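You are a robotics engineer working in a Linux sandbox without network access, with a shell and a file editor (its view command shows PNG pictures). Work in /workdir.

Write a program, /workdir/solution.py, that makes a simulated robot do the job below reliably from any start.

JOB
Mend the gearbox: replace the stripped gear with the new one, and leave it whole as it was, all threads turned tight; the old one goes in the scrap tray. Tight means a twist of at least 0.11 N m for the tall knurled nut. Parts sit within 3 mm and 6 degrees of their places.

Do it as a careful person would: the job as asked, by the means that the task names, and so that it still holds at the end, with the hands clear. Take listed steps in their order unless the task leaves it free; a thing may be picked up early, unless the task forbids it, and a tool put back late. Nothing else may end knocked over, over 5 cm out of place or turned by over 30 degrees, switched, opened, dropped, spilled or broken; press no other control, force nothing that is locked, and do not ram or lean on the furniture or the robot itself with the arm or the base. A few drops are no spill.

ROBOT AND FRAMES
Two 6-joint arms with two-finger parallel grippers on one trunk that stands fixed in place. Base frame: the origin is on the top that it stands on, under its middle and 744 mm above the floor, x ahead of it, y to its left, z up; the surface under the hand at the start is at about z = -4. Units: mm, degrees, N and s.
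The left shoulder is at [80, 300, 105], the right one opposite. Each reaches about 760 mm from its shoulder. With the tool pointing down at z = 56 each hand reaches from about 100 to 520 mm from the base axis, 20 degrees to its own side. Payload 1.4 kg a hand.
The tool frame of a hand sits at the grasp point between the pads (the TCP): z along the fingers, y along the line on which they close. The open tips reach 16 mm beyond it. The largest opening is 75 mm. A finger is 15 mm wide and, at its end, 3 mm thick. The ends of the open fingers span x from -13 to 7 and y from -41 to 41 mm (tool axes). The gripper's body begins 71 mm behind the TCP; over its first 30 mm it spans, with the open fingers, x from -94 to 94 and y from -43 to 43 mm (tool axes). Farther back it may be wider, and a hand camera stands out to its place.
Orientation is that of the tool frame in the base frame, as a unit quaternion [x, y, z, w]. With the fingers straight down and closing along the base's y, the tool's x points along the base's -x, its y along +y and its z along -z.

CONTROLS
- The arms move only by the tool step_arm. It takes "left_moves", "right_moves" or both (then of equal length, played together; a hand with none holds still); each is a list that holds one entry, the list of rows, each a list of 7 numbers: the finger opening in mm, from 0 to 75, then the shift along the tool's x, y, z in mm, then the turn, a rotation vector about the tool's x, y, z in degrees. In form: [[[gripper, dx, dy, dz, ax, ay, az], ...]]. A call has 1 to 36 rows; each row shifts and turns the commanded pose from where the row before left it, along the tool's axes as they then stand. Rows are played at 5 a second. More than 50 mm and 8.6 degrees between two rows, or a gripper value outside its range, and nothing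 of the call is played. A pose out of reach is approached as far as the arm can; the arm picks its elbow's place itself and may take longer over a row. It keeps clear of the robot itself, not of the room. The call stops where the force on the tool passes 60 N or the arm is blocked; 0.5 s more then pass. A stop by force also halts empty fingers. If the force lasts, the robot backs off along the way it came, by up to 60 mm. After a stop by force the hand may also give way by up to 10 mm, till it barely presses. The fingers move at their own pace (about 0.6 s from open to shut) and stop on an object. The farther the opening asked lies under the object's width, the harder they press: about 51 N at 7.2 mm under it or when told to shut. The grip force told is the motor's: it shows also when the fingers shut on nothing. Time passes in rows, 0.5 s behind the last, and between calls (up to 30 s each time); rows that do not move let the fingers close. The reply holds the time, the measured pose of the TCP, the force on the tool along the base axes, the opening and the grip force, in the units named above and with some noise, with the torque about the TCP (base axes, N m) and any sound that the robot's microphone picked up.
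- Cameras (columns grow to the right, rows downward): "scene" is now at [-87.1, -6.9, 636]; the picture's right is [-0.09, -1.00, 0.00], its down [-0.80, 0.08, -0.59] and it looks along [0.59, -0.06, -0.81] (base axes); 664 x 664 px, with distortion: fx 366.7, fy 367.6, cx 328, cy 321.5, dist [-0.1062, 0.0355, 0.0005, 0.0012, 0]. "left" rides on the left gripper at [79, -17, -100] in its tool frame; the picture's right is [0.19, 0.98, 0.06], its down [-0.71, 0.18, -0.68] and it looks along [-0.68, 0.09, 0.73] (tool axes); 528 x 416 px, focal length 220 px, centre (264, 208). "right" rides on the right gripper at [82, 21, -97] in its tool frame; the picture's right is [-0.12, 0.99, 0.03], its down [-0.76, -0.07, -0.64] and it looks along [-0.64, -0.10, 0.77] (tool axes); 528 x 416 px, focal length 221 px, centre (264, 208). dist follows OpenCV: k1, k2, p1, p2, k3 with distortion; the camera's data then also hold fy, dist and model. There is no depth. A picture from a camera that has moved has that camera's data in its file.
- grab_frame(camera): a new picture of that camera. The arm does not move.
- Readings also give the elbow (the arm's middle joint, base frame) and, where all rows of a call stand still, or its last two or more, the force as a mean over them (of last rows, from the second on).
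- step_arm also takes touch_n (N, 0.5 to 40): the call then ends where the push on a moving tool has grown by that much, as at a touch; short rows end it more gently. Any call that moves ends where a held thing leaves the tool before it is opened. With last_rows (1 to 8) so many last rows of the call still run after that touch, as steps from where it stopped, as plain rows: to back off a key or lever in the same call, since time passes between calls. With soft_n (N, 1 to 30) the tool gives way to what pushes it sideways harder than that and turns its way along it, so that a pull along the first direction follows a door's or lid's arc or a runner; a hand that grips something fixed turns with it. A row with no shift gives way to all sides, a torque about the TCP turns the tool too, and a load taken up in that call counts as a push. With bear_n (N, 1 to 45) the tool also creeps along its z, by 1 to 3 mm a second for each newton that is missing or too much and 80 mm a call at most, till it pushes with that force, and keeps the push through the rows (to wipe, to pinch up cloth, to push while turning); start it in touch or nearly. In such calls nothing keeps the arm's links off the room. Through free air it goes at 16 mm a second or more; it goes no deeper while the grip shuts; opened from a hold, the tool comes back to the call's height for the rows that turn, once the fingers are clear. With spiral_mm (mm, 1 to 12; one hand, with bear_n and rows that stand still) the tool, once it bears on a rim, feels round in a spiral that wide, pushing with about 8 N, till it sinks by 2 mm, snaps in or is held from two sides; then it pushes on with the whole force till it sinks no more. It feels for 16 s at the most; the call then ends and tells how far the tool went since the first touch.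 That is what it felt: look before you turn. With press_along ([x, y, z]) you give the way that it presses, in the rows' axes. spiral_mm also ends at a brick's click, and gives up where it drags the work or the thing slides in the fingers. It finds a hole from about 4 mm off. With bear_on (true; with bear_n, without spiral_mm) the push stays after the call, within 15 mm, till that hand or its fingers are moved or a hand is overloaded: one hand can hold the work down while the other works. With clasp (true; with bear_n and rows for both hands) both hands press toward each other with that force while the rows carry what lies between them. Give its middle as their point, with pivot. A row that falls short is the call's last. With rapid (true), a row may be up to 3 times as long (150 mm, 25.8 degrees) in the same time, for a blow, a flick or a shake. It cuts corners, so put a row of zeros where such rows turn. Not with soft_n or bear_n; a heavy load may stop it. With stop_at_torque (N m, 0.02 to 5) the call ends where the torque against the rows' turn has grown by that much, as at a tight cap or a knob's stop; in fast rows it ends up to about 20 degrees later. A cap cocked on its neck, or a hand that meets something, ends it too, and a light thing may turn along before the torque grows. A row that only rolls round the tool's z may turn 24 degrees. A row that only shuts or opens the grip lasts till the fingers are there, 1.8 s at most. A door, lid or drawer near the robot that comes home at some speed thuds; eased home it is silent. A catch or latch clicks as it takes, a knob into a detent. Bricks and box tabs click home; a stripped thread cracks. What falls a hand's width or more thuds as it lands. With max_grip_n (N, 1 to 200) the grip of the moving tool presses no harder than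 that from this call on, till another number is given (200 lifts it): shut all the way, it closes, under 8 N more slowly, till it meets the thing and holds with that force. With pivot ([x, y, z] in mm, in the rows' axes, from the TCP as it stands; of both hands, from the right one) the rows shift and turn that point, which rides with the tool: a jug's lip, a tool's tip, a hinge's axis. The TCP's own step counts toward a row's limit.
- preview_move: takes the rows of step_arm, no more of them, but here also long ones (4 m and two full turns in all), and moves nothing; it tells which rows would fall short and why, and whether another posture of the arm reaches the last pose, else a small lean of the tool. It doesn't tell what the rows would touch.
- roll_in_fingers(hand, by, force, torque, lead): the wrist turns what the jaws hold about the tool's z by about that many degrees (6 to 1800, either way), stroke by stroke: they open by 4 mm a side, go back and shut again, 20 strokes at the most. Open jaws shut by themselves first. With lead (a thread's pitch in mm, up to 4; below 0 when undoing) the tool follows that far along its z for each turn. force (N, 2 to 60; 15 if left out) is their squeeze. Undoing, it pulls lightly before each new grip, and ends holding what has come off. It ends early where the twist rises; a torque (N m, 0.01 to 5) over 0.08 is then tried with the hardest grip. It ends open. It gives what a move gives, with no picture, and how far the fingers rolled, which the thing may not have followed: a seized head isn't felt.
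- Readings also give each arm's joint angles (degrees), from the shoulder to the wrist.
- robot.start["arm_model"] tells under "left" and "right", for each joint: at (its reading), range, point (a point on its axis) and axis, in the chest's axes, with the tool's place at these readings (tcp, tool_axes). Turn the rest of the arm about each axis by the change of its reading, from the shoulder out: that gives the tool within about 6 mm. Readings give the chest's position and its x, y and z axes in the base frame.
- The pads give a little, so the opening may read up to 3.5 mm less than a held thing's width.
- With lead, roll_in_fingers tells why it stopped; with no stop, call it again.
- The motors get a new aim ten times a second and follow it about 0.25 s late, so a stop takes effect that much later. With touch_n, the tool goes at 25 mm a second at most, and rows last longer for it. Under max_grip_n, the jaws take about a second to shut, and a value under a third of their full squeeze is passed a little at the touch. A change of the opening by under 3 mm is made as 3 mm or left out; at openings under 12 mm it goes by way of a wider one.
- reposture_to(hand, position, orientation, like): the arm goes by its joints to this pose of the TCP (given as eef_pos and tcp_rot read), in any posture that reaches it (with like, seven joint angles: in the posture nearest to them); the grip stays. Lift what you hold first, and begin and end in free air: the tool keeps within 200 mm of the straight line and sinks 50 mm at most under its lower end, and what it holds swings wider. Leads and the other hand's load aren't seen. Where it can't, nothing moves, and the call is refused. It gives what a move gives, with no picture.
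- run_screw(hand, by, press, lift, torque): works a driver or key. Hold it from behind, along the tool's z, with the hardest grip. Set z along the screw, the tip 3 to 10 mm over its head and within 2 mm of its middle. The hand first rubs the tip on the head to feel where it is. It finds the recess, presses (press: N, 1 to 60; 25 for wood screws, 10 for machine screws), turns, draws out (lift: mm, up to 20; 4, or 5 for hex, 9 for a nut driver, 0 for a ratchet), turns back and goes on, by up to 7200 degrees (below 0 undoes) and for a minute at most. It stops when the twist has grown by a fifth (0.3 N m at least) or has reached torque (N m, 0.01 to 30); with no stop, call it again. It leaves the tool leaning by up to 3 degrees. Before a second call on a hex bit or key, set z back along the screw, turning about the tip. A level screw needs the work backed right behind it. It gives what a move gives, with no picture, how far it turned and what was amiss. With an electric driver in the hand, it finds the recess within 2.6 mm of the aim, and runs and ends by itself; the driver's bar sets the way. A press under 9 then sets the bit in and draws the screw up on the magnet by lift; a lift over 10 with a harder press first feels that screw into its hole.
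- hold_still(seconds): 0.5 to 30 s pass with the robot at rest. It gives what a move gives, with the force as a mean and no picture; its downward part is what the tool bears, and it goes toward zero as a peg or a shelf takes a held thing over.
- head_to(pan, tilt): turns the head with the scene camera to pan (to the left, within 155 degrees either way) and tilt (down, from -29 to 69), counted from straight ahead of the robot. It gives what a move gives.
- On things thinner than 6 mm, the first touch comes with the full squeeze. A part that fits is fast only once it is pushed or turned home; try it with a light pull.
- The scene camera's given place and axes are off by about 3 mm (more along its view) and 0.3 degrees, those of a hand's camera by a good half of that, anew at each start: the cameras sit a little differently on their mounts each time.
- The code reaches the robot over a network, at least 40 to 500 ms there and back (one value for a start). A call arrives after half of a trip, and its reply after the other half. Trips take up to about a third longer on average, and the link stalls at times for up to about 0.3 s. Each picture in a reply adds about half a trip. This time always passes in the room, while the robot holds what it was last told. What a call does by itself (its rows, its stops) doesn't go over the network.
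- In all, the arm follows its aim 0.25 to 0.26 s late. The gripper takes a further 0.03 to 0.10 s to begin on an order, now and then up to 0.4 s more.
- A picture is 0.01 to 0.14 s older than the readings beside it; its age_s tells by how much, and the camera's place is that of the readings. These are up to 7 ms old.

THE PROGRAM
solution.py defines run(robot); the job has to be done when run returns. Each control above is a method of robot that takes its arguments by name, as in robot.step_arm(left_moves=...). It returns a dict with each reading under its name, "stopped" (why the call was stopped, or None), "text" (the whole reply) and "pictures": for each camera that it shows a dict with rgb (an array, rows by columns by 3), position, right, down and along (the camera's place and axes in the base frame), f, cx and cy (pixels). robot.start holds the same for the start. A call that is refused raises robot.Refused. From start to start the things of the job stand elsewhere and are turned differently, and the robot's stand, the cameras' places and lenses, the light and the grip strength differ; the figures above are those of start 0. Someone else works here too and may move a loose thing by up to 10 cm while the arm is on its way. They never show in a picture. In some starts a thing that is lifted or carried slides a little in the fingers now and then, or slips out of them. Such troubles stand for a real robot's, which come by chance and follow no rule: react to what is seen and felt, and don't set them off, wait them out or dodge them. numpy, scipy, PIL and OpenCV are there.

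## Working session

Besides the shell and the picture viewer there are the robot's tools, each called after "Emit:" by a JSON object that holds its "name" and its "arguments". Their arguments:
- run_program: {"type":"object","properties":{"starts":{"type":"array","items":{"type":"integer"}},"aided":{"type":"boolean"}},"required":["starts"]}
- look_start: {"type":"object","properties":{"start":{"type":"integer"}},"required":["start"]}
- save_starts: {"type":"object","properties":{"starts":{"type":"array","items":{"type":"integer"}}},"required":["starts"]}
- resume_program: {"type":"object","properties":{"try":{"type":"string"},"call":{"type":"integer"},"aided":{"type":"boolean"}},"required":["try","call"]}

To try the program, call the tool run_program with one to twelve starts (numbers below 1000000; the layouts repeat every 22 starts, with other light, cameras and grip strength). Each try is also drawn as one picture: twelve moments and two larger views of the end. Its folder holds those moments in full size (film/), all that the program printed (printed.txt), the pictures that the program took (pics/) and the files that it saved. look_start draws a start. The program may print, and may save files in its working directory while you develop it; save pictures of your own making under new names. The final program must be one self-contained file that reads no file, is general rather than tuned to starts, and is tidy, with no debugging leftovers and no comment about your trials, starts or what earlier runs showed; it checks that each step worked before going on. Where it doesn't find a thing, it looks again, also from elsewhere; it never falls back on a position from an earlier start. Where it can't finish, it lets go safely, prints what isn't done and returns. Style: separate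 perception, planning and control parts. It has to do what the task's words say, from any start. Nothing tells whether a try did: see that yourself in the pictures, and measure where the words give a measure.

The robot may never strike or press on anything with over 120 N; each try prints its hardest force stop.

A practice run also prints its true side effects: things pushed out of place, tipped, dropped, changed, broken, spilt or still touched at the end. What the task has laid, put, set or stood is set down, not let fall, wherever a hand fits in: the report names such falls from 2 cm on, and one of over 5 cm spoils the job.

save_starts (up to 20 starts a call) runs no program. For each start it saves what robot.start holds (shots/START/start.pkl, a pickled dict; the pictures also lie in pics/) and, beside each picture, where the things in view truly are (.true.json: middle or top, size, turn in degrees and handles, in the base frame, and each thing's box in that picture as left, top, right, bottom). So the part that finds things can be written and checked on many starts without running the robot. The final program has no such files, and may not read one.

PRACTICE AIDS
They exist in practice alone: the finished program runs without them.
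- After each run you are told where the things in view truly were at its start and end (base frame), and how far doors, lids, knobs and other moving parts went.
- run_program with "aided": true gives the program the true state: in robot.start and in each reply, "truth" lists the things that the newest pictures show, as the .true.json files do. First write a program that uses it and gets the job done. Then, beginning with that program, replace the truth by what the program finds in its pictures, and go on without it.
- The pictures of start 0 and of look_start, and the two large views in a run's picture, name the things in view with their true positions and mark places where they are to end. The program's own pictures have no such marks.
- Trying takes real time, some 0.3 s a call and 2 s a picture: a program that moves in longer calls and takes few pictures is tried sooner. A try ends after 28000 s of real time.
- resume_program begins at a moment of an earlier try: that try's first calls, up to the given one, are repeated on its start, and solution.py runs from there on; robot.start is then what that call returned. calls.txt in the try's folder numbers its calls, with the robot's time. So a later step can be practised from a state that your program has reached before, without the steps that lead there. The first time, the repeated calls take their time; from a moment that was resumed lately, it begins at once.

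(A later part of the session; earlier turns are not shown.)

```bash
cd /workdir && cat src/70_arm.py src/75_scout.py
```

```text
# =====================================================================================
# Control: the arms
# =====================================================================================


class Trouble(Exception):
    """A step did not work out."""


class OutOfReach(Trouble):
    """The robot kept an arm from going where it was told."""


class Link:
    """Passes calls to the robot and its readings to the arms."""

    def __init__(self, robot):
        self.robot = robot
        self.arms = [Arm(self, side, robot.start) for side in ("left", "right")]
        self.call("hold_still", seconds=1)
        for arm in self.arms:
            arm.start_afresh()

    def call(self, name, **arguments):
        try:
            reply = getattr(self.robot, name)(**arguments)
        except self.robot.Refused as refusal:
            raise Trouble(f"the robot refused: {refusal}") from refusal
        if "left_eef_pos" in reply:
            for arm in self.arms:
                arm.take(reply)
        return reply

    def picture(self, camera):
        return Picture(self.call("grab_frame", camera=camera)["pictures"][camera])


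class Arm:
    """Moves a hand by its true poses, through soft joints that stick."""

    STIFFNESS = np.array([70, 65, 70, 10, 9, 10.0])  # N m a radian
    STICKING = np.array([0.17, 0.22, 0.15, 0.14, 0.2, 0.24])  # degrees

    def __init__(self, link, side, start):
        self.link, self.side = link, side
        chest = Pose(np.array(start["chest axes"]).T, start["chest position"])
        self.chain = Chain(start["arm_model"][side], chest)
        self.estimate = HandEstimate(self.chain, None)
        self.joints = self.chain.rest
        self.take(start)
        self.estimate.given_mount = self.read.inv @ Picture(start["pictures"][side]).pose
        self.calibrated, self.fixes = False, 0
        self.opening = WIDE_OPEN
        self.start_afresh()
        overhead = Pose(turn(Z * 180) @ DOWN, self.chain.base * [1, 1.08, 0] + 230 * Z)
        self._rest, self.tucked = (eased_joints(self, overhead.shifted(X * reach))
                                   for reach in (190, 125))

    def take(self, reply):
        def reading(name):
            return reply[f"{self.side}_{name}"]
        self.read = Pose(Rotation.from_quat(reading("tcp_rot")).as_matrix(), reading("eef_pos"))
        coarse = np.array(reading("joint angles"), float)[Chain.USED]
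        joints = self.chain.inverse(self.read, coarse)
        self._note(coarse if joints is None else joints)
        self.width, self.torque = reading("width"), np.array(reading("wrist_torque"))

    def take_camera(self, camera):
        """A picture's own data tell where the motors had got to by then."""
        joints = self.chain.inverse(camera @ self.estimate.given_mount.inv, self.joints)
        if joints is not None:
            self._note(joints)

    def _note(self, joints):
        self.estimate.moved(joints - self.joints)
        self.joints = joints

    def start_afresh(self):
        """Take it that the robot's command is now where the hand stands."""
        self.command, self.target, self.lead, self.rests = self.read, self.joints, np.zeros(6), 0

    @property
    def tool(self):
        return self.estimate.true_tool(self.joints)

    @property
    def aim(self):
        return self.estimate.true_tool(self.target)

    @property
    def rest(self):
        """Where the hand waits, clear of the work."""
        return self.estimate.true_tool(self._rest)

    @property
    def margin(self):
        """The gap to keep from things in passing."""
        return 10 if self.calibrated else 28

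    def _row(self, start, end):
        step = start.inv @ end
        return [float(value) for value in (self.opening, *step.p, *turn_vector(step.R))]

    def admits(self, tool):
        """Whether the robot, which keeps clear of its own body, lets the hand work at a pose."""
        inward = level(heading(self.chain.base - tool.p)) - Z
        path = np.linspace(self.target, eased_joints(self, tool.shifted(3 * inward)), 7)
        poses = [self.command] + [self.chain.forward(joints)[0] for joints in path[1:]]
        rows = list(map(self._row, poses, poses[1:]))
        text = self.link.call("preview_move", **{f"{self.side}_moves": [rows]})["text"]
        return f"{len(rows)} (" not in text or "robot's body" not in text

    def _play(self, commands, **options):
        """Play a row for each commanded pose, or several where it lies far off."""
        poses = [self.command]
        for command in commands:
            start, change = poses[-1], poses[-1].change_to(command)
            count = int(max(np.linalg.norm(change[:3]) / 48, np.linalg.norm(change[3:]) / 25)) + 1
            poses += [start.nudged(change * (k + 1) / count) for k in range(count)]
        rows, self.command = list(map(self._row, poses, poses[1:])), poses[-1]
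        for first in range(0, len(rows), 36):
            part = rows[first:first + 36]
            quick = {"rapid": True} if max(np.linalg.norm(r[4:]) for r in part) > 8.5 else {}
            reply = self.link.call("step_arm", **{f"{self.side}_moves": [part]}, **quick, **options)
            if reply["stopped"]:
                self.start_afresh()
                raise Trouble(f"the {self.side} hand stopped: {reply['stopped']}")
            if "out of reach" in reply["text"]:
                self.start_afresh()
                raise OutOfReach(f"the {self.side} hand fell short of its aim")

    def follow(self, path, push=0.0, free=True):
        """Go through these joint angles, pressing down with push (N).

        In free air, where the hand comes to rest shows where its command truly lies."""
        commands, before = [], self.joints
        slack, backlash = self.estimate.slack, self.estimate.BACKLASH
        for joints in path:
            slack = np.clip(slack - 4 * (joints - before), -backlash, backlash)
            self.lead = np.clip(self.lead + 4 * (joints - before), -self.STICKING, self.STICKING)
            self.target = joints + self.estimate.slack - slack
            levers = np.degrees(self.chain.slopes(joints)[1][2]) / 1000
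            aimed = self.target + self.lead - np.degrees(levers * push / self.STIFFNESS)
            aimed = np.clip(aimed, self.chain.low + 0.6, self.chain.high - 0.6)
            commands.append(self.chain.forward(aimed)[0])
            before = joints
        self._play(commands)
        if free:
            self.rests += 1
            miss = self.chain.forward(self.target)[0].change_to(self.read)
            self.command = self.command.nudged(miss * max(1 / self.rests, 0.3))

    def go_through(self, poses, **how):
        path = [self.target]
        for pose in poses:
            path.append(eased_joints(self, pose, path[-1]))
            if self.chain.room(path[-1]) < -3:
                raise Trouble(f"the {self.side} hand doesn't reach where it has to go")
        self.follow(path[1:], **how)

    def move(self, goal, step=6.0, **how):
        """Go straight to a pose, by rows of that many mm."""
        start = self.aim
        change = start.change_to(goal)
        count = int(max(np.linalg.norm(change[:3]) / step, np.linalg.norm(change[3:]) / 8)) + 1
        self.go_through([start.nudged(change * (k + 1) / count) for k in range(count)], **how)

    def settle(self, goal, within=0.45, tries=7):
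        """Come to rest closely on a pose in free air."""
        for _ in range(tries):
            miss = self.tool.change_to(goal)
            if np.linalg.norm(miss * [1, 1, 0.5, 0.4, 0.4, 0.3]) < within:
                break
            self.move(goal)

    def lower(self, goal):
        """Sink to a pose and on, till the hand is held back; returns how high above it that is."""
        for height in np.arange((self.aim.p - goal.p)[2] - 3, -18, -3):
            self.move(goal.shifted(Z * height), step=1.6, free=False)
            if (self.tool.p - self.aim.p)[2] > 3.4:
                break
        return (self.tool.p - goal.p)[2]

    def relax(self):
        """Stop pressing on what the hand touches."""
        self.follow([self.joints], free=False)

    def grip(self, opening):
        if opening != self.opening:
            self.opening = opening
            self._play([self.command] * 2, max_grip_n=200)
# =====================================================================================
# Control: getting about and looking
# =====================================================================================


def head_pictures(link):
    """Pictures of the head's camera: as it stands, then turned to other sides."""
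    yield link.picture("scene")
    for pan, tilt in ((0, 60), (30, 55), (-30, 55)):
        link.call("head_to", pan=pan, tilt=tilt)
        yield link.picture("scene")


def survey(link):
    """The bench, as the head's camera finds it with the hands out of the way."""
    for arm in link.arms:
        arm.move(arm.rest, step=16)
    for picture in head_pictures(link):
        gearbox = find_gearbox(picture)
        if gearbox:
            bench = Bench(*gearbox)
            bench.tray = find_tray(picture, bench.table)
            if bench.tray:
                bench.floor_plan = FloorPlan(picture, bench.table, bench.things() + [bench.stand])
                return bench
    raise Trouble("the gearbox or the scrap tray isn't to be seen")


class Scout:
    """Takes one hand at a time over the bench, and keeps what is known of both up to date."""

    def __init__(self, link, bench, planner):
        self.link, self.bench, self.planner = link, bench, planner
        self.arm = min(link.arms, key=lambda arm: level_distance(arm.chain.base, bench.gearbox.p))
        size = self.arm.estimate.SIZE
        self.arm.estimate.covariance[size, size] = 1.5 ** 2

    def travel(self, goal):
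        path = self.planner.route(self.arm, goal)
        if path is None:
            raise Trouble(f"there is no clear way for the {self.arm.side} hand")
        self.arm.follow(path)

    def withdraw(self):
        if np.linalg.norm(self.arm.aim.change_to(self.arm.rest)) > 5:
            self.travel(self.arm.rest)

    def use(self, arm):
        """Make an arm the working one; the first time, find where its hand truly is."""
        if arm is not self.arm:
            self.withdraw()
            self.arm = arm
        top = self.bench.lid.seat(Z * LID_TOP)
        for height in (60, 90, 130):
            if not arm.calibrated:
                for lookout in self.planner.lookouts(arm, top, height, 3):
                    self.travel(lookout)
                    self.look()
                arm.calibrated = arm.fixes >= 3
        if not arm.calibrated:
            raise Trouble(f"the {arm.side} hand's camera doesn't find the gearbox")

    def look(self):
        """A picture from the working hand, which also corrects the hand's pose."""
        arm = self.arm
        picture = self.link.picture(arm.side)
        arm.take_camera(picture.pose)
        if arm.width > WIDE_OPEN - 3:
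            calibrate_mount(picture, arm.estimate, arm.width)
        picture.hands = [Body(fingers(hand.width) + PALM, hand.tool) for hand in self.link.arms]
        arm.fixes += track_gearbox(picture, arm.estimate, arm.joints, self.bench)
        picture.hands = [body.at(hand.tool) for body, hand in zip(picture.hands, self.link.arms)]
        picture.pose = arm.tool @ arm.estimate.mount()
        return picture

    def look_round(self, point, height, count):
        """Pictures of a point from several sides."""
        self.use(self.planner.nearer_arm(point, self.arm))
        pictures = []
        for lookout in self.planner.lookouts(self.arm, point, height, count):
            path = self.planner.route(self.arm, lookout)
            if path:
                self.arm.follow(path)
                self.arm.grip(WIDE_OPEN)
                pictures.append(self.look())
        return pictures

    def find_tray(self):
        self.withdraw()
        for picture in head_pictures(self.link):
            tray = find_tray(picture, self.bench.table)
            if tray:
                self.bench.tray = tray
                return
        raise Trouble("the scrap tray isn't to be seen")

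    def _specks(self, part):
        """Points at which the head's camera sees something that may be this part."""
        bench = self.bench
        self.withdraw()
        picture = self.link.picture("scene")
        bench.tray = find_tray(picture, bench.table) or bench.tray
        specks = FloorPlan(picture, bench.table, bench.things() + [bench.stand]).specks(part)
        return [speck + 10 * Z for speck in specks
                if -80 < speck[0] < 600 and abs(speck[1]) < SIDEWAYS]

    def _hints(self, part):
        """Points near which to look for a part: what the head sees, then what is hidden from it."""
        bench = self.bench
        yield from self._specks(part)[:1]
        specks = self._specks(part)
        yield from specks[:2]
        yield np.r_[part.centre()[:2], bench.table + 25]
        yield bench.lid.seat(Z * LID_TOP)
        yield from specks[2:5]
        yield from bench.gearbox([(-60, -75, 25), (100, 0, 25), (0, 105, 25), (-130, 105, 25),
                                  (-180, -75, 25)])
        yield bench.tray.pose(Z * TRAY_RIM)
        yield from table_grid(130, bench.table + 10, (110, 380), (-130, 140)).reshape(-1, 3)

    def find(self, part):
        """Search for a part whose place isn't known, and measure from close by how it lies."""
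        if part.state != LOST:
            return
        for point in self._hints(part):
            pose = spot_part(self.look_round(point, 85, 3), part, point, 110)
            if pose is not None and self._measure(part, pose):
                return
        raise Trouble(f"the {part.name} isn't to be found")

    def _measure(self, part, pose):
        top = np.r_[part.centre(pose)[:2], part.body(pose).hull[:, 2].max()]
        pictures = self.look_round(top, 35, 3 if tilt_of(pose) < 12 else 5)
        pose, merit = triangulate(pictures, part, pose, doubt_of(2, 2, 4, 4))
        if merit < BORNE_OUT or not self.bench.has_room_for(part, pose):
            return False
        if isinstance(part, Nut) and sum(signs_of_bore(one, part, pose) for one in pictures) < 0:
            pose = pose @ about(part.centre(Pose()), np.r_[0, 0, 0, 180 * X])
        elif not part.round and (pose.R @ X) @ (part.pose.R @ X) < 0:
            pose = pose @ upright((0, 0, 0), 180)
        if tilt_of(pose) < 6:
            pose = about(part.centre(pose), np.r_[0, 0, 0, turn_vector(swing(pose.R @ Z, Z))]) @ pose
        height = part.body(pose).hull[:, 2].min() - self.bench.table
        if abs(height) < 7:
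            pose = pose.shifted(-Z * height / 2)
        pose = triangulate(pictures, part, pose, doubt_of(1, 0.1, 0.1, 1))[0]
        part.put(SEATED if part.is_on_its_pin(pose) else LOOSE, pose)
        return True

    def confirm(self, part, doubt):
        """See a part where it is thought to lie, if need be from other sides; returns its pose."""
        seen = Sighting(self.look(), part, part.pose, doubt)
        if seen.good:
            return seen.pose
        pictures = self.look_round(part.centre() + 20 * Z, 35, 3)
        pose, merit = triangulate(pictures, part, part.pose, doubt + doubt_of(1, 2.5, 0, 0))
        if merit < BORNE_OUT:
            part.lose()
            raise Trouble(f"the {part.name} isn't where it should be")
        return pose

    def check_hold(self, part, slide=3.0):
        """Feel that a part is still held, and see whether it has slid in the fingers."""
        arm = self.arm
        if arm.width < width_in(part, part.place.inv) - 6:
            raise Trouble(f"the {part.name} is no longer between the fingers")
        picture = self.look()
        axes = np.kron(np.eye(2), arm.tool.R)
        doubt = axes @ np.diag([3, 0.3, slide, 0.5, 4, 0.5]) ** 2 @ axes.T
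        as_taken = Sighting(picture, part, part.pose, doubt_of(0.1, 0.1, 0.1, 0.1), tries=0)
        seen = Sighting(picture, part, part.pose, doubt)
        if seen.good and seen.agreement > as_taken.agreement + 0.12:
            part.put(HELD, seen.pose, arm)
        return picture
```

```bash
cd /workdir && cat src/20_models.py src/25_bench.py; head -30 solution.py
```

```text
# =====================================================================================
# Shapes of the things, in mm at their nominal size
# =====================================================================================
# Gearbox frame: origin on the table midway between the studs, x away from the motor, z up.
# A part's frame has its origin in the middle of its underside.

BOARD_TOP, RIM = 18.5, 69.0
STUD_X, STUD_TOP, THREAD_LENGTH, PITCH = 48.0, 83.4, 4.3, 0.8
SHAFT_FOOT, SHAFT_TOP = np.array([-11.0, -3.0, 58.2]), 75.8
MOTOR_AXIS = (0, 20.6, 60.1)
EAR, LID_ROOF, LID_TOP = 3.2, 17.4, 28.4
NUT_RADIUS, NUT_HEIGHT = 7.9, 27.2
GEAR_RADIUS, DISC, HUB_RADIUS, GEAR_HEIGHT = 18.3, 8.3, 7.8, 24.0
TRAY_FLOOR, TRAY_RIM = 4.0, 25.0

FRAME = [
    Block((-180.6, 65.15), (-40.1, 70), (1.2, BOARD_TOP), spacing=4),
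    *(ring((x, y, BOARD_TOP + 0.5), 3.15, 10) for x in (-171.4, 55.9) for y in (-30.9, 60.7)),
    Round(MOTOR_AXIS, [(-170, 42.2), (-110, 42.2)], 0, [(-154, 42.5), (-133.9, 42.5)], 3),
    Round(MOTOR_AXIS, [(-180, 30), (-170, 41.2), (-110, 41.2), (-90, 25)], 0, sharp=False),
    Block((-215, -37), (14, 27), (54, 66), sharp=False),
    Block((-95, 25), (-10, 27), (BOARD_TOP, 45), sharp=False),
    Block((-36.9, 36.9), (-29.9, 29.9), (41.35, RIM), solid=False), rectangle(34.15, 27.15, RIM),
    Block((-36.7, 36.7), (-29.7, 29.7), (41.5, 58), sharp=False),
    *(Block((s * 34.5, s * 36.7), (-29.7, 29.7), (58, RIM - 0.2), sharp=False) for s in (-1, 1)),
    *(Block((-36.7, 36.7), (s * 27.5, s * 29.7), (58, RIM - 0.2), sharp=False) for s in (-1, 1)),
    *(Block((s * 36, s * 56.6), (-8.6, 8.6), (56.6, RIM - 0.1)) for s in (-1, 1)),
    *(Round((s * STUD_X, 0, 0), [(RIM, 2.47), (STUD_TOP, 2.47)]) for s in (-1, 1)),
    Round(SHAFT_FOOT * [1, 1, 0], [(59.3, 2.46), (SHAFT_TOP, 2.46)])]
LID = [
    Block((-37, 37), (-29.95, 29.95), (0, LID_ROOF)),
    Block((-59.2, 59.2), (-8.85, 8.85), (0, EAR)),
    Block((-15.5, 15.5), (-5.05, 5.05), (LID_ROOF, LID_TOP)),
    *(ring((s * STUD_X, 0, EAR), 3.4, 10) for s in (-1, 1))]
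NUT = [Round((0, 0, 0), [(0, NUT_RADIUS), (NUT_HEIGHT, NUT_RADIUS)],
             rings=[(0, NUT_RADIUS), (NUT_HEIGHT, 7.65)], spacing=1.2)]
GEAR = [
    Round((0, 0, 0), [(0, GEAR_RADIUS), (DISC, GEAR_RADIUS)], spacing=2.5),
    Round((0, 0, 0), [(DISC, HUB_RADIUS), (GEAR_HEIGHT, HUB_RADIUS)], spacing=1.5),
    *(ring((0, 0, z), 2.8) for z in (0, GEAR_HEIGHT))]


def tray_shapes(length, width):
    a, b = length / 2, width / 2
    return [Block((-a, a), (-b, b), (0, TRAY_FLOOR)),
            *(Block((s * (a - 6), s * a), (-b, b), (0, TRAY_RIM)) for s in (-1, 1)),
            *(Block((-a, a), (s * (b - 6), s * b), (0, TRAY_RIM)) for s in (-1, 1))]


# The robot's mast, and the plates and turrets of its arms, in the base frame.
STAND = [
    Round((10, 0, 0), [(-10, 57), (70, 45)]),
    Block((-30, 42), (-34, 34), (70, 560), ((-190, -135), (-25, 25))),
    *(Block((14, 104), (s * 186, s * 412), (-10, 4)) for s in (-1, 1)),
    *(Round((65, s * 300, 0), [(0, 55), (150, 60)]) for s in (-1, 1))]

# The hand, in the tool's frame.
TIP, PAD = 15.0, 4.0  # the fingertips along z, and how far behind them a part is held
PALM = [Block((-94, 35), (-48, 48), (-130, -66), sharp=False),
        Block((-94, 0), (-85, 85), (-90, -64), sharp=False)]
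CAMERA_AND_WRIST = [Block((35, 102), (-45, 45), (-130, -76)),
                    Block((-112, -5), (-36, 36), (-290, -130))]


@lru_cache(maxsize=64)
def fingers(opening):
    shapes = []
    for side in (-1, 1):
        def ys(inner, outer):
            return side * (opening / 2 + inner), side * (opening / 2 + outer)
        shapes += [
            Block((-33.3, 5.8), ys(0.8, 8.45), (-18, 14), ((-6.2, 5.45), ys(0.05, 2.85)),
                  spacing=1.5),
            Block((-60, 14), ys(0, 30), (-66, -17), ((-33, 8), ys(0.3, 9)), sharp=False)]
    return shapes
# =====================================================================================
# What is known of the bench
# =====================================================================================

SEATED, HELD, LOOSE, LOST = "seated", "held", "loose", "lost"


class Part:
    """A part of the gearbox. Lengths are nominal; heights count from its underside."""

    shapes = None
    round = True     # looks the same however it is turned about its own axis
    rests = (0,)     # tilts at which it can lie: upright, the next best, and any others
    topples = 0      # from this tilt or less it falls back on its underside
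    radius = 0
    middle = 0       # height of its bulk
    proud = 0        # how far above its seat it stays when it is only slipped on
    tolerance = 0.9  # pixels by which its edges may miss its shapes

    def __init__(self, bench, name, seat, pin):
        self.bench, self.name = bench, name
        self._seat, self._pin = np.array(seat, float), pin
        self.state, self.arm = SEATED, None
        self.place = Pose()  # from its seat if seated, from the tool if held, else from the base

    @property
    def seat(self):
        return self.bench.gearbox @ Pose(p=self._seat * self.bench.scale)

    @property
    def pin(self):
        """How far it has to rise from its seat to clear its studs or its shaft."""
        return (self._pin - self._seat[2]) * self.bench.scale

    @property
    def anchor(self):
        if self.state == HELD:
            return self.arm.tool
        return self.seat if self.state == SEATED else Pose()

    @property
    def pose(self):
        return self.anchor @ self.place

    def put(self, state, pose, arm=None):
        self.state, self.arm = state, arm
        self.place = self.anchor.inv @ pose

    def lose(self):
        self.put(LOST, self.pose)

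    def body(self, pose=None):
        return Body(self.shapes, pose or self.pose, self.bench.scale)

    def centre(self, pose=None):
        return (pose or self.pose)(Z * self.middle * self.bench.scale)

    def resting(self, attitude, spot):
        """Its pose with the bulk over that spot and its lowest point on the spot's level."""
        pose = Pose(attitude)
        lowest = self.body(pose).hull[:, 2].min()
        return pose.shifted(spot - np.r_[self.centre(pose)[:2], lowest])

    def is_on_its_pin(self, pose):
        offset = self.seat.inv @ pose
        return (np.hypot(*offset.p[:2]) < 3.5 and -4 < offset.p[2] < self.proud + 3.5
                and tilt_of(offset) < 10)

    def handle(self, approach):
        """The point to take it by and its width there, for fingers that point this way."""
        raise NotImplementedError

    def has_colour(self, rgb):
        return True


class Nut(Part):
    shapes, rests, topples, tolerance = NUT, (0, 90, 180), 20, 1.25
    radius, middle, proud = NUT_RADIUS, NUT_HEIGHT / 2, THREAD_LENGTH

    def handle(self, approach):
        return Z * (self.middle - approach[2] * (self.middle - PAD)), 2 * NUT_RADIUS


class Lid(Part):
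    shapes, round, rests, topples = LID, False, (0, 180, 157), 68
    radius, middle = 60, LID_ROOF / 2

    def handle(self, approach):
        if approach[2] < -0.5:
            return Z * (LID_TOP - PAD), 12
        return np.array([-np.copysign(53, approach[0]), 0, EAR / 2]), 18

    def has_colour(self, rgb):
        return 0.6 * rgb.max() < rgb.min() < 130


class Gear(Part):
    shapes, rests, topples, tolerance = GEAR, (0, 123, 180), 55, 1.4
    radius, middle = GEAR_RADIUS, DISC / 2

    def handle(self, approach):
        if approach[2] < -0.6:
            return Z * (DISC + GEAR_HEIGHT) / 2, 2 * HUB_RADIUS
        return Z * self.middle, 2 * GEAR_RADIUS - 1


class NewGear(Gear):
    def has_colour(self, rgb):
        return rgb.min() > 0.7 * rgb.max()


class StrippedGear(Gear):
    def has_colour(self, rgb):
        return rgb[2] < 0.8 * rgb[0]


class Bench:
    """The gearbox, its parts and the tray. The gearbox anchors the frame that all poses are in."""

    def __init__(self, gearbox, scale):
        self.gearbox, self.scale = gearbox, scale
        self.table = gearbox.p[2]
        self.stand = Body(STAND)
        self.tray = self.floor_plan = None
        self.nuts = [Nut(self, name, (x, 0, RIM + EAR), STUD_TOP)
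                     for name, x in (("outer nut", STUD_X), ("inner nut", -STUD_X))]
        self.lid = Lid(self, "lid", (0, 0, RIM), STUD_TOP)
        self.old_gear = StrippedGear(self, "stripped gear", SHAFT_FOOT, SHAFT_TOP)
        self.new_gear = NewGear(self, "new gear", SHAFT_FOOT, SHAFT_TOP)
        self.new_gear.lose()
        self.parts = [*self.nuts, self.lid, self.old_gear, self.new_gear]

    @property
    def frame(self):
        return Body(FRAME, self.gearbox, self.scale)

    def things(self, without=None):
        """Bodies of all that is known to stand on the table, the gearbox's frame first."""
        parts = [part.body() for part in self.parts
                 if part.state in (SEATED, LOOSE) and part is not without]
        return [self.frame, *parts] + ([self.tray] if self.tray else [])

    def has_room_for(self, part, pose):
        """Whether a part can lie so: not inside anything, and high up only on the box itself."""
        centre = part.centre(pose)
        lid = self.lid.body(self.lid.seat)
        on_the_box = lid.distance(np.r_[centre[:2], lid.pose.p[2]]) < 2
        return ((on_the_box or centre[2] < self.table + BOARD_TOP + 25)
                and min(body.distance(centre) for body in self.things(part) + [self.stand]) > -3)

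    def load_of(self, arm):
        return next((part for part in self.parts if part.arm is arm), None)

    def in_tray(self, part):
        below = np.r_[part.centre()[:2], self.table + TRAY_FLOOR / 2]
        return (part.state == LOOSE and self.tray.distance(below) < 0
                and part.body().hull[:, 2].min() < self.table + TRAY_RIM / 2)
from functools import cached_property, lru_cache
from itertools import product

import cv2
import numpy as np
from scipy import ndimage
from scipy.spatial.transform import Rotation

# =====================================================================================
# Geometry
# =====================================================================================

X, Y, Z = np.eye(3)


def unit(v):
    v = np.asarray(v, float)
    return v / np.maximum(np.linalg.norm(v, axis=-1, keepdims=True), 1e-12)


def wrap(angle, period=360.0):
    return (angle + period / 2) % period - period / 2


def turn(degrees):
    """Rotation matrix of a rotation vector in degrees."""
    return cv2.Rodrigues(np.radians(np.asarray(degrees, float)))[0]


def turn_vector(matrix):
```

```bash
cd /workdir && cat src/10_geometry.py src/30_vision.py
```

```text
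from functools import cached_property, lru_cache
from itertools import product

import cv2
import numpy as np
from scipy import ndimage
from scipy.spatial.transform import Rotation

# =====================================================================================
# Geometry
# =====================================================================================

X, Y, Z = np.eye(3)


def unit(v):
    v = np.asarray(v, float)
    return v / np.maximum(np.linalg.norm(v, axis=-1, keepdims=True), 1e-12)


def wrap(angle, period=360.0):
    return (angle + period / 2) % period - period / 2


def turn(degrees):
    """Rotation matrix of a rotation vector in degrees."""
    return cv2.Rodrigues(np.radians(np.asarray(degrees, float)))[0]


def turn_vector(matrix):
    return Rotation.from_matrix(matrix).as_rotvec(degrees=True)


def heading(v):
    return float(np.degrees(np.arctan2(v[1], v[0])))


def level(degrees):
    """Horizontal unit vector of that heading."""
    return np.array([np.cos(np.radians(degrees)), np.sin(np.radians(degrees)), 0.0])


def angle_between(a, b):
    return float(np.degrees(np.arccos(np.clip(unit(a) @ unit(b), -1, 1))))


def swing(a, b):
    """Smallest rotation that takes direction a to direction b."""
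    axis = np.cross(a, b)
    if np.linalg.norm(axis) < 1e-9:
        axis = np.cross(a, X if abs(unit(a)[0]) < 0.9 else Y)
    return turn(unit(axis) * angle_between(a, b))


class Pose:
    """A rigid placement: rotation matrix R and position p."""

    def __init__(self, R=None, p=(0, 0, 0)):
        self.R = np.eye(3) if R is None else np.asarray(R, float)
        self.p = np.array(p, float)

    def __matmul__(self, other):
        return Pose(self.R @ other.R, self.R @ other.p + self.p)

    def __call__(self, points):
        return np.asarray(points, float) @ self.R.T + self.p

    @property
    def inv(self):
        return Pose(self.R.T, -self.R.T @ self.p)

    def shifted(self, shift):
        return Pose(self.R, self.p + shift)

    def nudged(self, change):
        """Shifted by change[:3] and turned in place by change[3:], in the outer axes."""
        return Pose(turn(change[3:]) @ self.R, self.p + change[:3])

    def change_to(self, other):
        return np.r_[other.p - self.p, turn_vector(other.R @ self.R.T)]


def upright(place, yaw=0.0):
    return Pose(turn(Z * yaw), place)


def tilt_of(pose):
    return angle_between(pose.R @ Z, Z)


def level_distance(a, b):
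    return np.linalg.norm(np.subtract(a, b)[..., :2], axis=-1)


def about(pivot, motion):
    """The rigid motion that turns by motion[3:] about the pivot and shifts by motion[:3]."""
    R = turn(motion[3:])
    return Pose(R, pivot + motion[:3] - R @ pivot)


def along_lines(starts, ends, spacing):
    """Points spread along straight lines, and the lines' directions there."""
    points, tangents = [np.zeros((0, 3))], [np.zeros((0, 3))]
    for a, b in zip(starts, ends):
        count = max(int(np.linalg.norm(b - a) / spacing + 0.37), 1)
        points.append(a + (np.arange(count)[:, None] + 0.5) / count * (b - a))
        tangents.append(np.tile(unit(b - a), (count, 1)))
    return np.vstack(points), np.vstack(tangents)


class Wire:
    """A closed line through some corners: it shows as an edge, and hides nothing."""

    normals = None

    def __init__(self, corners, spacing=3.0):
        corners = np.array(corners, float)
        self.points, self.tangents = along_lines(corners, np.roll(corners, -1, 0), spacing)

    def edges(self, eye):
        return self.points, self.tangents


def ring(centre, radius, count=14):
    return Wire([np.array(centre) + level(360 * k / count) * radius / np.cos(np.pi / count)
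                 for k in range(count)])


def rectangle(half_x, half_y, height):
    return Wire([(x * half_x, y * half_y, height) for x, y in ((1, 1), (-1, 1), (-1, -1), (1, -1))])


class Block:
    """A box along its frame's axes, or one that tapers to other xs, ys at its upper z.

    Only a sharp shape offers its edges for fitting; only a solid one hides what is behind it."""

    def __init__(self, xs, ys, zs, upper=None, sharp=True, solid=True, spacing=3.0):
        spans = np.sort(np.array([(xs, ys), upper or (xs, ys)], float))
        corners = np.array([[[(spans[k, 0, i], spans[k, 1, j], zs[k]) for k in (0, 1)]
                             for j in (0, 1)] for i in (0, 1)])
        normals, offsets, lines = [], [], []
        for axis in range(3):
            faces = np.moveaxis(corners, axis, 0).reshape(2, 4, 3)
            for sign, face in zip((-1, 1), faces):
                normal = unit(np.cross(face[1] - face[0], face[2] - face[0]))
                normals.append(normal * np.sign(normal[axis]) * sign)
                offsets.append(normals[-1] @ face[0])
            lines.append(faces)
        self.normals, self.offsets = np.array(normals) if solid else None, np.array(offsets)
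        starts, ends = np.concatenate(lines, 1)
        self.points, self.tangents = along_lines(starts if sharp else [], ends, spacing)
        self.hull = np.vstack([corners.reshape(8, 3), along_lines(starts, ends, 10)[0]])

    def edges(self, eye):
        return self.points, self.tangents


class Round:
    """A convex turned solid: a profile of (height, radius) about an axis through a point."""

    def __init__(self, centre, profile, axis=2, rings=None, spacing=2.0, sharp=True):
        self.centre = np.array(centre, float)
        self.axis, self.u, self.v = np.roll(np.eye(3), -axis, 0)
        self.profile = np.array(profile, float)
        self.spacing, self.sharp = spacing, sharp
        spokes = self._spokes(np.arange(16) * np.pi / 8)
        normals = [[-self.axis, self.axis]]
        offsets = [[-self.profile[0, 0], self.profile[-1, 0]]]
        for (h0, r0), (h1, r1) in zip(self.profile, self.profile[1:]):
            out, up = unit([h1 - h0, r0 - r1])
            normals.append(spokes * out + self.axis * up)
            offsets.append([0.98 * r0 * out + h0 * up] * 16)
        self.normals = np.vstack(normals)
        self.offsets = np.concatenate(offsets) + self.normals @ self.centre
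        self.hull = np.vstack([self.centre + self.axis * h + spokes * r for h, r in self.profile])
        points, tangents = [np.zeros((0, 3))], [np.zeros((0, 3))]
        rings = self.profile[[0, -1]] if rings is None else rings
        for height, radius in rings if sharp else ():
            count = max(int(2 * np.pi * radius / spacing), 10)
            spokes = self._spokes(np.arange(count) * 2 * np.pi / count)
            points.append(self.centre + self.axis * height + spokes * radius)
            tangents.append(np.cross(self.axis, spokes))
        self.points, self.tangents = np.vstack(points), np.vstack(tangents)

    def _spokes(self, angles):
        return np.outer(np.cos(angles), self.u) + np.outer(np.sin(angles), self.v)

    def edges(self, eye):
        """The rings, and the outline as seen from the eye."""
        points, tangents = [self.points], [self.tangents]
        eye = eye - self.centre
        towards = np.arctan2(eye @ self.v, eye @ self.u)
        away = np.hypot(eye @ self.u, eye @ self.v) + 1e-9
        for (h0, r0), (h1, r1) in zip(self.profile, self.profile[1:]) if self.sharp else ():
            count = int((h1 - h0) / self.spacing + 0.37)
            share = (np.arange(count)[:, None] + 0.5) / max(count, 1)
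            cosine = (r0 + (eye @ self.axis - h0) * (r1 - r0) / (h1 - h0)) / away
            spread = np.arccos(np.clip(cosine, -1, 1))
            for spoke in self._spokes([towards - spread, towards + spread]) * (abs(cosine) < 1):
                a, b = self.axis * h0 + spoke * r0, self.axis * h1 + spoke * r1
                points.append(self.centre + a + share * (b - a))
                tangents.append(np.tile(unit(b - a), (count, 1)))
        return np.vstack(points), np.vstack(tangents)


class Body:
    """Convex shapes that stand together at a pose, at some scale of their nominal size."""

    def __init__(self, shapes, pose=None, scale=1.0):
        self.shapes, self.pose, self.scale = shapes, pose or Pose(), scale
        self.solids = [shape for shape in shapes if shape.normals is not None]

    def at(self, pose):
        return Body(self.shapes, pose, self.scale)

    def edges(self, eye):
        """Points on the edges, and the edges' directions there."""
        eye = self.pose.inv(eye) / self.scale
        points, tangents = zip(*(shape.edges(eye) for shape in self.shapes))
        return self.pose(np.vstack(points) * self.scale), np.vstack(tangents) @ self.pose.R.T

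    def entry(self, eyes, points, margin=0.0):
        """Share of each way from eye to point before it meets the body, grown by the margin."""
        eyes = self.pose.inv(eyes).reshape(-1, 3) / self.scale
        rays = self.pose.inv(points) / self.scale - eyes
        share = np.ones(len(rays))
        for shape in self.solids:
            rate = shape.normals @ rays.T + 1e-12
            reach = (shape.offsets[:, None] + margin - shape.normals @ eyes.T) / rate
            enter = np.where(rate < 0, reach, 0).max(0)
            leave = np.where(rate > 0, reach, 1).min(0)
            share = np.where(enter < np.minimum(leave, share), enter, share)
        return share

    def hides(self, eye, points, margin=-0.03):
        return self.entry(eye, points, margin) < 1

    @cached_property
    def hull(self):
        """Points all over the body's corners and edges."""
        return self.pose(np.vstack([shape.hull for shape in self.solids]) * self.scale)

    def distance(self, points):
        """About how far each point lies outside the body; never more than it truly does."""
        local = self.pose.inv(points) / self.scale
        return self.scale * np.min([(local @ shape.normals.T - shape.offsets).max(-1)
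                                    for shape in self.solids], 0)

    def gap_to(self, other, enough=40.0):
        gap = enough
        for body, points in ((self, other.hull), (other, self.hull)):
            near = (points > body.hull.min(0) - gap) & (points < body.hull.max(0) + gap)
            if near.all(1).any():
                gap = min(gap, body.distance(points[near.all(1)]).min())
        return float(gap)
# =====================================================================================
# Perception: cameras and edges
# =====================================================================================


class Picture:
    """A picture with its lens and the pose of its camera."""

    def __init__(self, data):
        self.rgb = np.ascontiguousarray(data["rgb"], np.uint8)
        self.tone = np.sqrt(self.rgb.astype(np.float32) + 8) * 20
        self.size = np.array(self.rgb.shape[1::-1])
        self.focal = np.array([data["f"], data.get("fy", data["f"])], float)
        self.centre = np.array([data["cx"], data["cy"]], float) - 0.5
        self.dist = np.array(data.get("dist", np.zeros(5)), float)
        axes = np.array([data["right"], data["down"], data["along"]], float).T
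        self.pose = Pose(Rotation.from_matrix(axes).as_matrix(), data["position"])
        self.hands = []  # bodies of the robot that may be in the way
        self._edge_maps = None

    def project(self, points, pose=None):
        pose = pose or self.pose
        local = (np.asarray(points, float) - pose.p) @ pose.R
        xy = local[..., :2] / np.maximum(local[..., 2:], 1e-3)
        if self.dist.any():
            k1, k2, p1, p2, k3 = self.dist
            x, y = np.moveaxis(np.clip(xy, -3, 3), -1, 0)
            r2 = x * x + y * y
            gain = 1 + r2 * (k1 + r2 * (k2 + r2 * k3))
            xy = np.stack([x * gain + 2 * p1 * x * y + p2 * (r2 + 2 * x * x),
                           y * gain + 2 * p2 * x * y + p1 * (r2 + 2 * y * y)], -1)
        return xy * self.focal + self.centre

    def rays(self, pixels):
        xy = (np.asarray(pixels, float).reshape(-1, 2) - self.centre) / self.focal
        if self.dist.any():
            xy = cv2.undistortPoints(xy[:, None], np.eye(3), self.dist)[:, 0]
        return unit(np.c_[xy, np.ones(len(xy))] @ self.pose.R.T)

    def on_level(self, pixels, height):
        """Where the pixels' rays meet the level plane at that height."""
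        rays = self.rays(pixels)
        return self.pose.p + rays * (height - self.pose.p[2]) / np.minimum(rays[:, 2:], -1e-3)

    def shows(self, pixels, border=4):
        return ((pixels >= border) & (pixels <= self.size - 1 - border)).all(-1)

    def sample(self, pixels, image=None):
        """Values of an image of this size (the tone by default) at any array of pixels."""
        image = self.tone if image is None else image
        flat = np.clip(pixels, -1e4, 1e4).astype(np.float32).reshape(-1, 2)
        grid = np.resize(flat, (len(flat) // 1024 + 1, 1024, 2))
        values = cv2.remap(image, grid, None, cv2.INTER_LINEAR, borderMode=cv2.BORDER_REPLICATE)
        tail = image.shape[2:]
        return values.reshape(-1, *tail)[:len(flat)].reshape(pixels.shape[:-1] + tail)

    def edge_distance(self, pixels, across):
        """Pixels from each place to the nearest edge that faces the given way."""
        if self._edge_maps is None:
            self._edge_maps = self._map_edges()
        facing = np.round(np.arctan2(across[..., 1], across[..., 0]) * 12 / np.pi).astype(int) % 12
        at = np.clip(np.round(pixels), 0, self.size - 1).astype(int)
        return self._edge_maps[facing, at[..., 1], at[..., 0]]

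    def _map_edges(self):
        smooth = cv2.GaussianBlur(self.tone, (0, 0), 0.7)
        dx, dy = cv2.Sobel(smooth, cv2.CV_32F, 1, 0), cv2.Sobel(smooth, cv2.CV_32F, 0, 1)
        edges = cv2.Canny(dx.astype(np.int16), dy.astype(np.int16), 22, 45, L2gradient=True) > 0
        facing = np.degrees(np.arctan2(2 * (dx * dy).sum(2), (dx * dx - dy * dy).sum(2))) / 2
        maps = np.array([
            cv2.distanceTransform(np.uint8(~edges | (np.abs(wrap(facing - 15 * k, 180)) > 18)),
                                  cv2.DIST_L2, 3) for k in range(12)])
        maps[:, [0, -1]] = maps[:, :, [0, -1]] = 6
        return np.minimum(maps, 99)


class Outline:
    """The visible edges of some bodies in a picture, and where the picture has them."""

    STEP = 0.5

    def __init__(self, picture, bodies, screens=(), margin=1.5):
        self.picture = picture
        eye = picture.pose.p
        points, tangents = map(np.vstack, zip(*(body.edges(eye) for body in bodies)))
        index = np.flatnonzero(picture.shows(picture.project(points)))
        for body in bodies:
            index = index[~body.hides(eye, points[index])]
        for body in screens:
            index = index[~body.hides(eye, points[index], margin)]
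        self.index, self.points = index, points[index]
        self.pixels = picture.project(self.points)
        self.along = unit(picture.project(self.points + 0.1 * tangents[index]) - self.pixels)
        self.across = self.along[:, ::-1] * [1, -1]
        self.found = self.pixels
        self.weight = np.zeros(len(index))

    def __len__(self):
        return len(self.index)

    def strength(self, reach):
        """Offsets across the edges, and how strong an edge of that direction lies at each."""
        offsets = np.arange(-reach - 1, reach + 1.01, self.STEP)
        line = self.pixels[:, None] + offsets[:, None] * self.across[:, None]
        lanes = [self.picture.sample(line + side * self.along[:, None]) for side in (-1, 0, 1)]
        tone = sum(lanes) / 3
        rise = np.linalg.norm(tone[:, 2:] - tone[:, :-2], axis=2)
        drift = np.linalg.norm(lanes[2] - lanes[0], axis=2)[:, 1:-1] / 2
        return offsets[1:-1], rise, rise > 1.5 * drift

    def match(self, reach):
        """Find the likeliest edge within reach (pixels) of each point."""
        if not len(self):
            return self
        offsets, rise, aligned = self.strength(reach)
        before, here, after = rise[:, :-2], rise[:, 1:-1], rise[:, 2:]
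        strongest_near = ndimage.maximum_filter1d(rise, 9, axis=1)[:, 1:-1]
        peak = (here >= before) & (here > after) & (here > 6) & aligned[:, 1:-1]
        peak &= here > 0.35 * strongest_near
        merit = peak * here / (here + 25) * np.exp(-(offsets[1:-1] / reach) ** 2)
        best = np.arange(len(self)), merit.argmax(1)
        curve = np.minimum(before[best] - 2 * here[best] + after[best], -1e-6)
        fine = np.clip(0.5 * (before[best] - after[best]) / curve, -1, 1) * self.STEP
        self.found = self.pixels + (offsets[1:-1][best[1]] + fine)[:, None] * self.across
        self.weight = peak[best] * here[best] / (here[best] + 15)
        return self

    def misfit(self, pixels):
        """How far across its edge each of these pixels lies from what was found."""
        return ((pixels - self.found) * self.across).sum(-1)

    def agreement(self, within=0.8):
        """Share of the points that lie on an edge of the picture."""
        good = (self.weight > 0) & (np.abs(self.misfit(self.pixels)) < within)
        return float(good.mean()) if len(self) else 0.0


def seek(outline, pivot, spread, count):
    """Random search for the small rigid motion that lays an outline on the picture's edges.

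    The motion is a shift and a turn about the pivot; spread times a unit normal vector is a
    likely one."""
    picture, rng = outline.picture, np.random.default_rng(len(outline))
    pick = rng.permutation(len(outline))[:220]
    arms, across = outline.points[pick] - pivot, outline.across[pick]

    def pixels(draws):
        motion = draws @ spread.T
        turns = Rotation.from_rotvec(motion[:, 3:], degrees=True).as_matrix()
        return picture.project(arms @ turns.transpose(0, 2, 1) + pivot + motion[:, None, :3])

    size = spread.shape[1]
    slopes = (pixels(np.eye(size) * 0.01) - outline.pixels[pick]).reshape(size, -1) * 100
    power, ways = np.linalg.eigh(slopes @ slopes.T / len(pick))
    draws = rng.normal(size=(count * 2, size))
    draws[0] = 0
    blur = np.clip(np.sqrt(power[-1]) / 3, 2, 8)
    while True:
        score = np.mean(1 / (1 + (picture.edge_distance(pixels(draws), across) / blur) ** 2), 1)
        best = draws[np.argsort(0.002 * (draws ** 2).sum(1) - score)[:count // 30]]
        if blur < 1.3:
            return spread @ best[0]
        blur *= 0.78
        jitter = ways / np.sqrt(4 + 2 * np.maximum(power, 0) / blur ** 2)
        draws = np.repeat(best, 20, 0)
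        draws = np.vstack([best, draws + rng.normal(size=draws.shape) @ jitter.T])


def solve_step(outline, pixels_of, values, prior_pull, prior_weight, softness):
    """One robust Gauss-Newton step on matched edges; also returns the edges' information."""
    misfit = outline.misfit(pixels_of(values))
    slopes = np.array([(outline.misfit(pixels_of(values + 0.01 * way)) - misfit) * 100
                       for way in np.eye(len(values))]).T
    weight = outline.weight / (1 + (misfit / softness) ** 2) ** 2 / max(softness, 0.7) ** 2
    information = slopes.T @ (weight[:, None] * slopes)
    step = np.linalg.solve(information + prior_weight, prior_pull - slopes.T @ (weight * misfit))
    return values + step, information


def fit_motion(picture, outline_at, pivot, spread, start=None, reaches=(3, 2.5, 2, 1.5)):
    """Refine the rigid motion of an outline about a pivot; outline_at(motion) draws it afresh.

    Returns the motion, the last outline and the motion's covariance."""
    size = spread.shape[1]
    draw = np.zeros(size) if start is None else np.linalg.lstsq(spread, start, rcond=None)[0]
    information = np.zeros((size, size))
    for reach in reaches:
        outline = outline_at(about(pivot, spread @ draw)).match(reach)
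        if len(outline) < 6:
            break
        rest = about(pivot, spread @ draw).inv(outline.points)
        for _ in range(3):
            draw, information = solve_step(
                outline, lambda d: picture.project(about(pivot, spread @ d)(rest)),
                draw, -draw, np.eye(size), 0.45 * reach)
    covariance = spread @ np.linalg.inv(information + np.eye(size)) @ spread.T
    return spread @ draw, outline_at(about(pivot, spread @ draw)).match(1.5), covariance


def locate(picture, outline_at, pivot, spread, count=900, slack=1.0):
    """Search for an outline's motion, then refine it; returns what fit_motion does.

    With more slack the result leans less on the guess."""
    outline = outline_at(Pose())
    start = seek(outline, pivot, spread, count) if count and len(outline) >= 12 else None
    return fit_motion(picture, outline_at, pivot, spread * slack, start)


def scan(picture, body, attitudes, pivot, places_for, blur, keep):
    """The few poses, well apart, at which a body's edges fall nearest to the picture's.

    Each attitude is tried with the body's pivot at each of places_for(attitude)."""
    found = []
    for attitude in attitudes:
        places = places_for(attitude)
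        tiles = np.floor(picture.project(places) / (0.4 * picture.focal)) @ [1, 1000]
        for tile in np.unique(tiles):
            group = places[tiles == tile]
            middle = group.mean(0)
            outline = Outline(picture, [body.at(Pose(attitude, middle - attitude @ pivot))])
            if len(outline) < 20:
                continue
            pick = np.linspace(0, len(outline) - 1, min(len(outline) // 2, 90)).astype(int)
            pixels = picture.project(group[:, None] + (outline.points[pick] - middle))
            away = picture.edge_distance(pixels, outline.across[pick])
            score = np.mean(1 / (1 + (away / blur) ** 2), 1)
            found += [(score[k], group[k], attitude) for k in np.argsort(-score)[:6]]
    chosen = []
    for _, place, attitude in sorted(found, key=lambda entry: -entry[0]):
        if sum(np.linalg.norm(place - other) < 18 for other, _ in chosen) < 3 and not any(
                attitude is other and np.linalg.norm(place - at) < 18 for at, other in chosen):
            chosen.append((place, attitude))
        if len(chosen) == keep:
            break
    return [Pose(attitude, place - attitude @ pivot) for place, attitude in chosen]
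```

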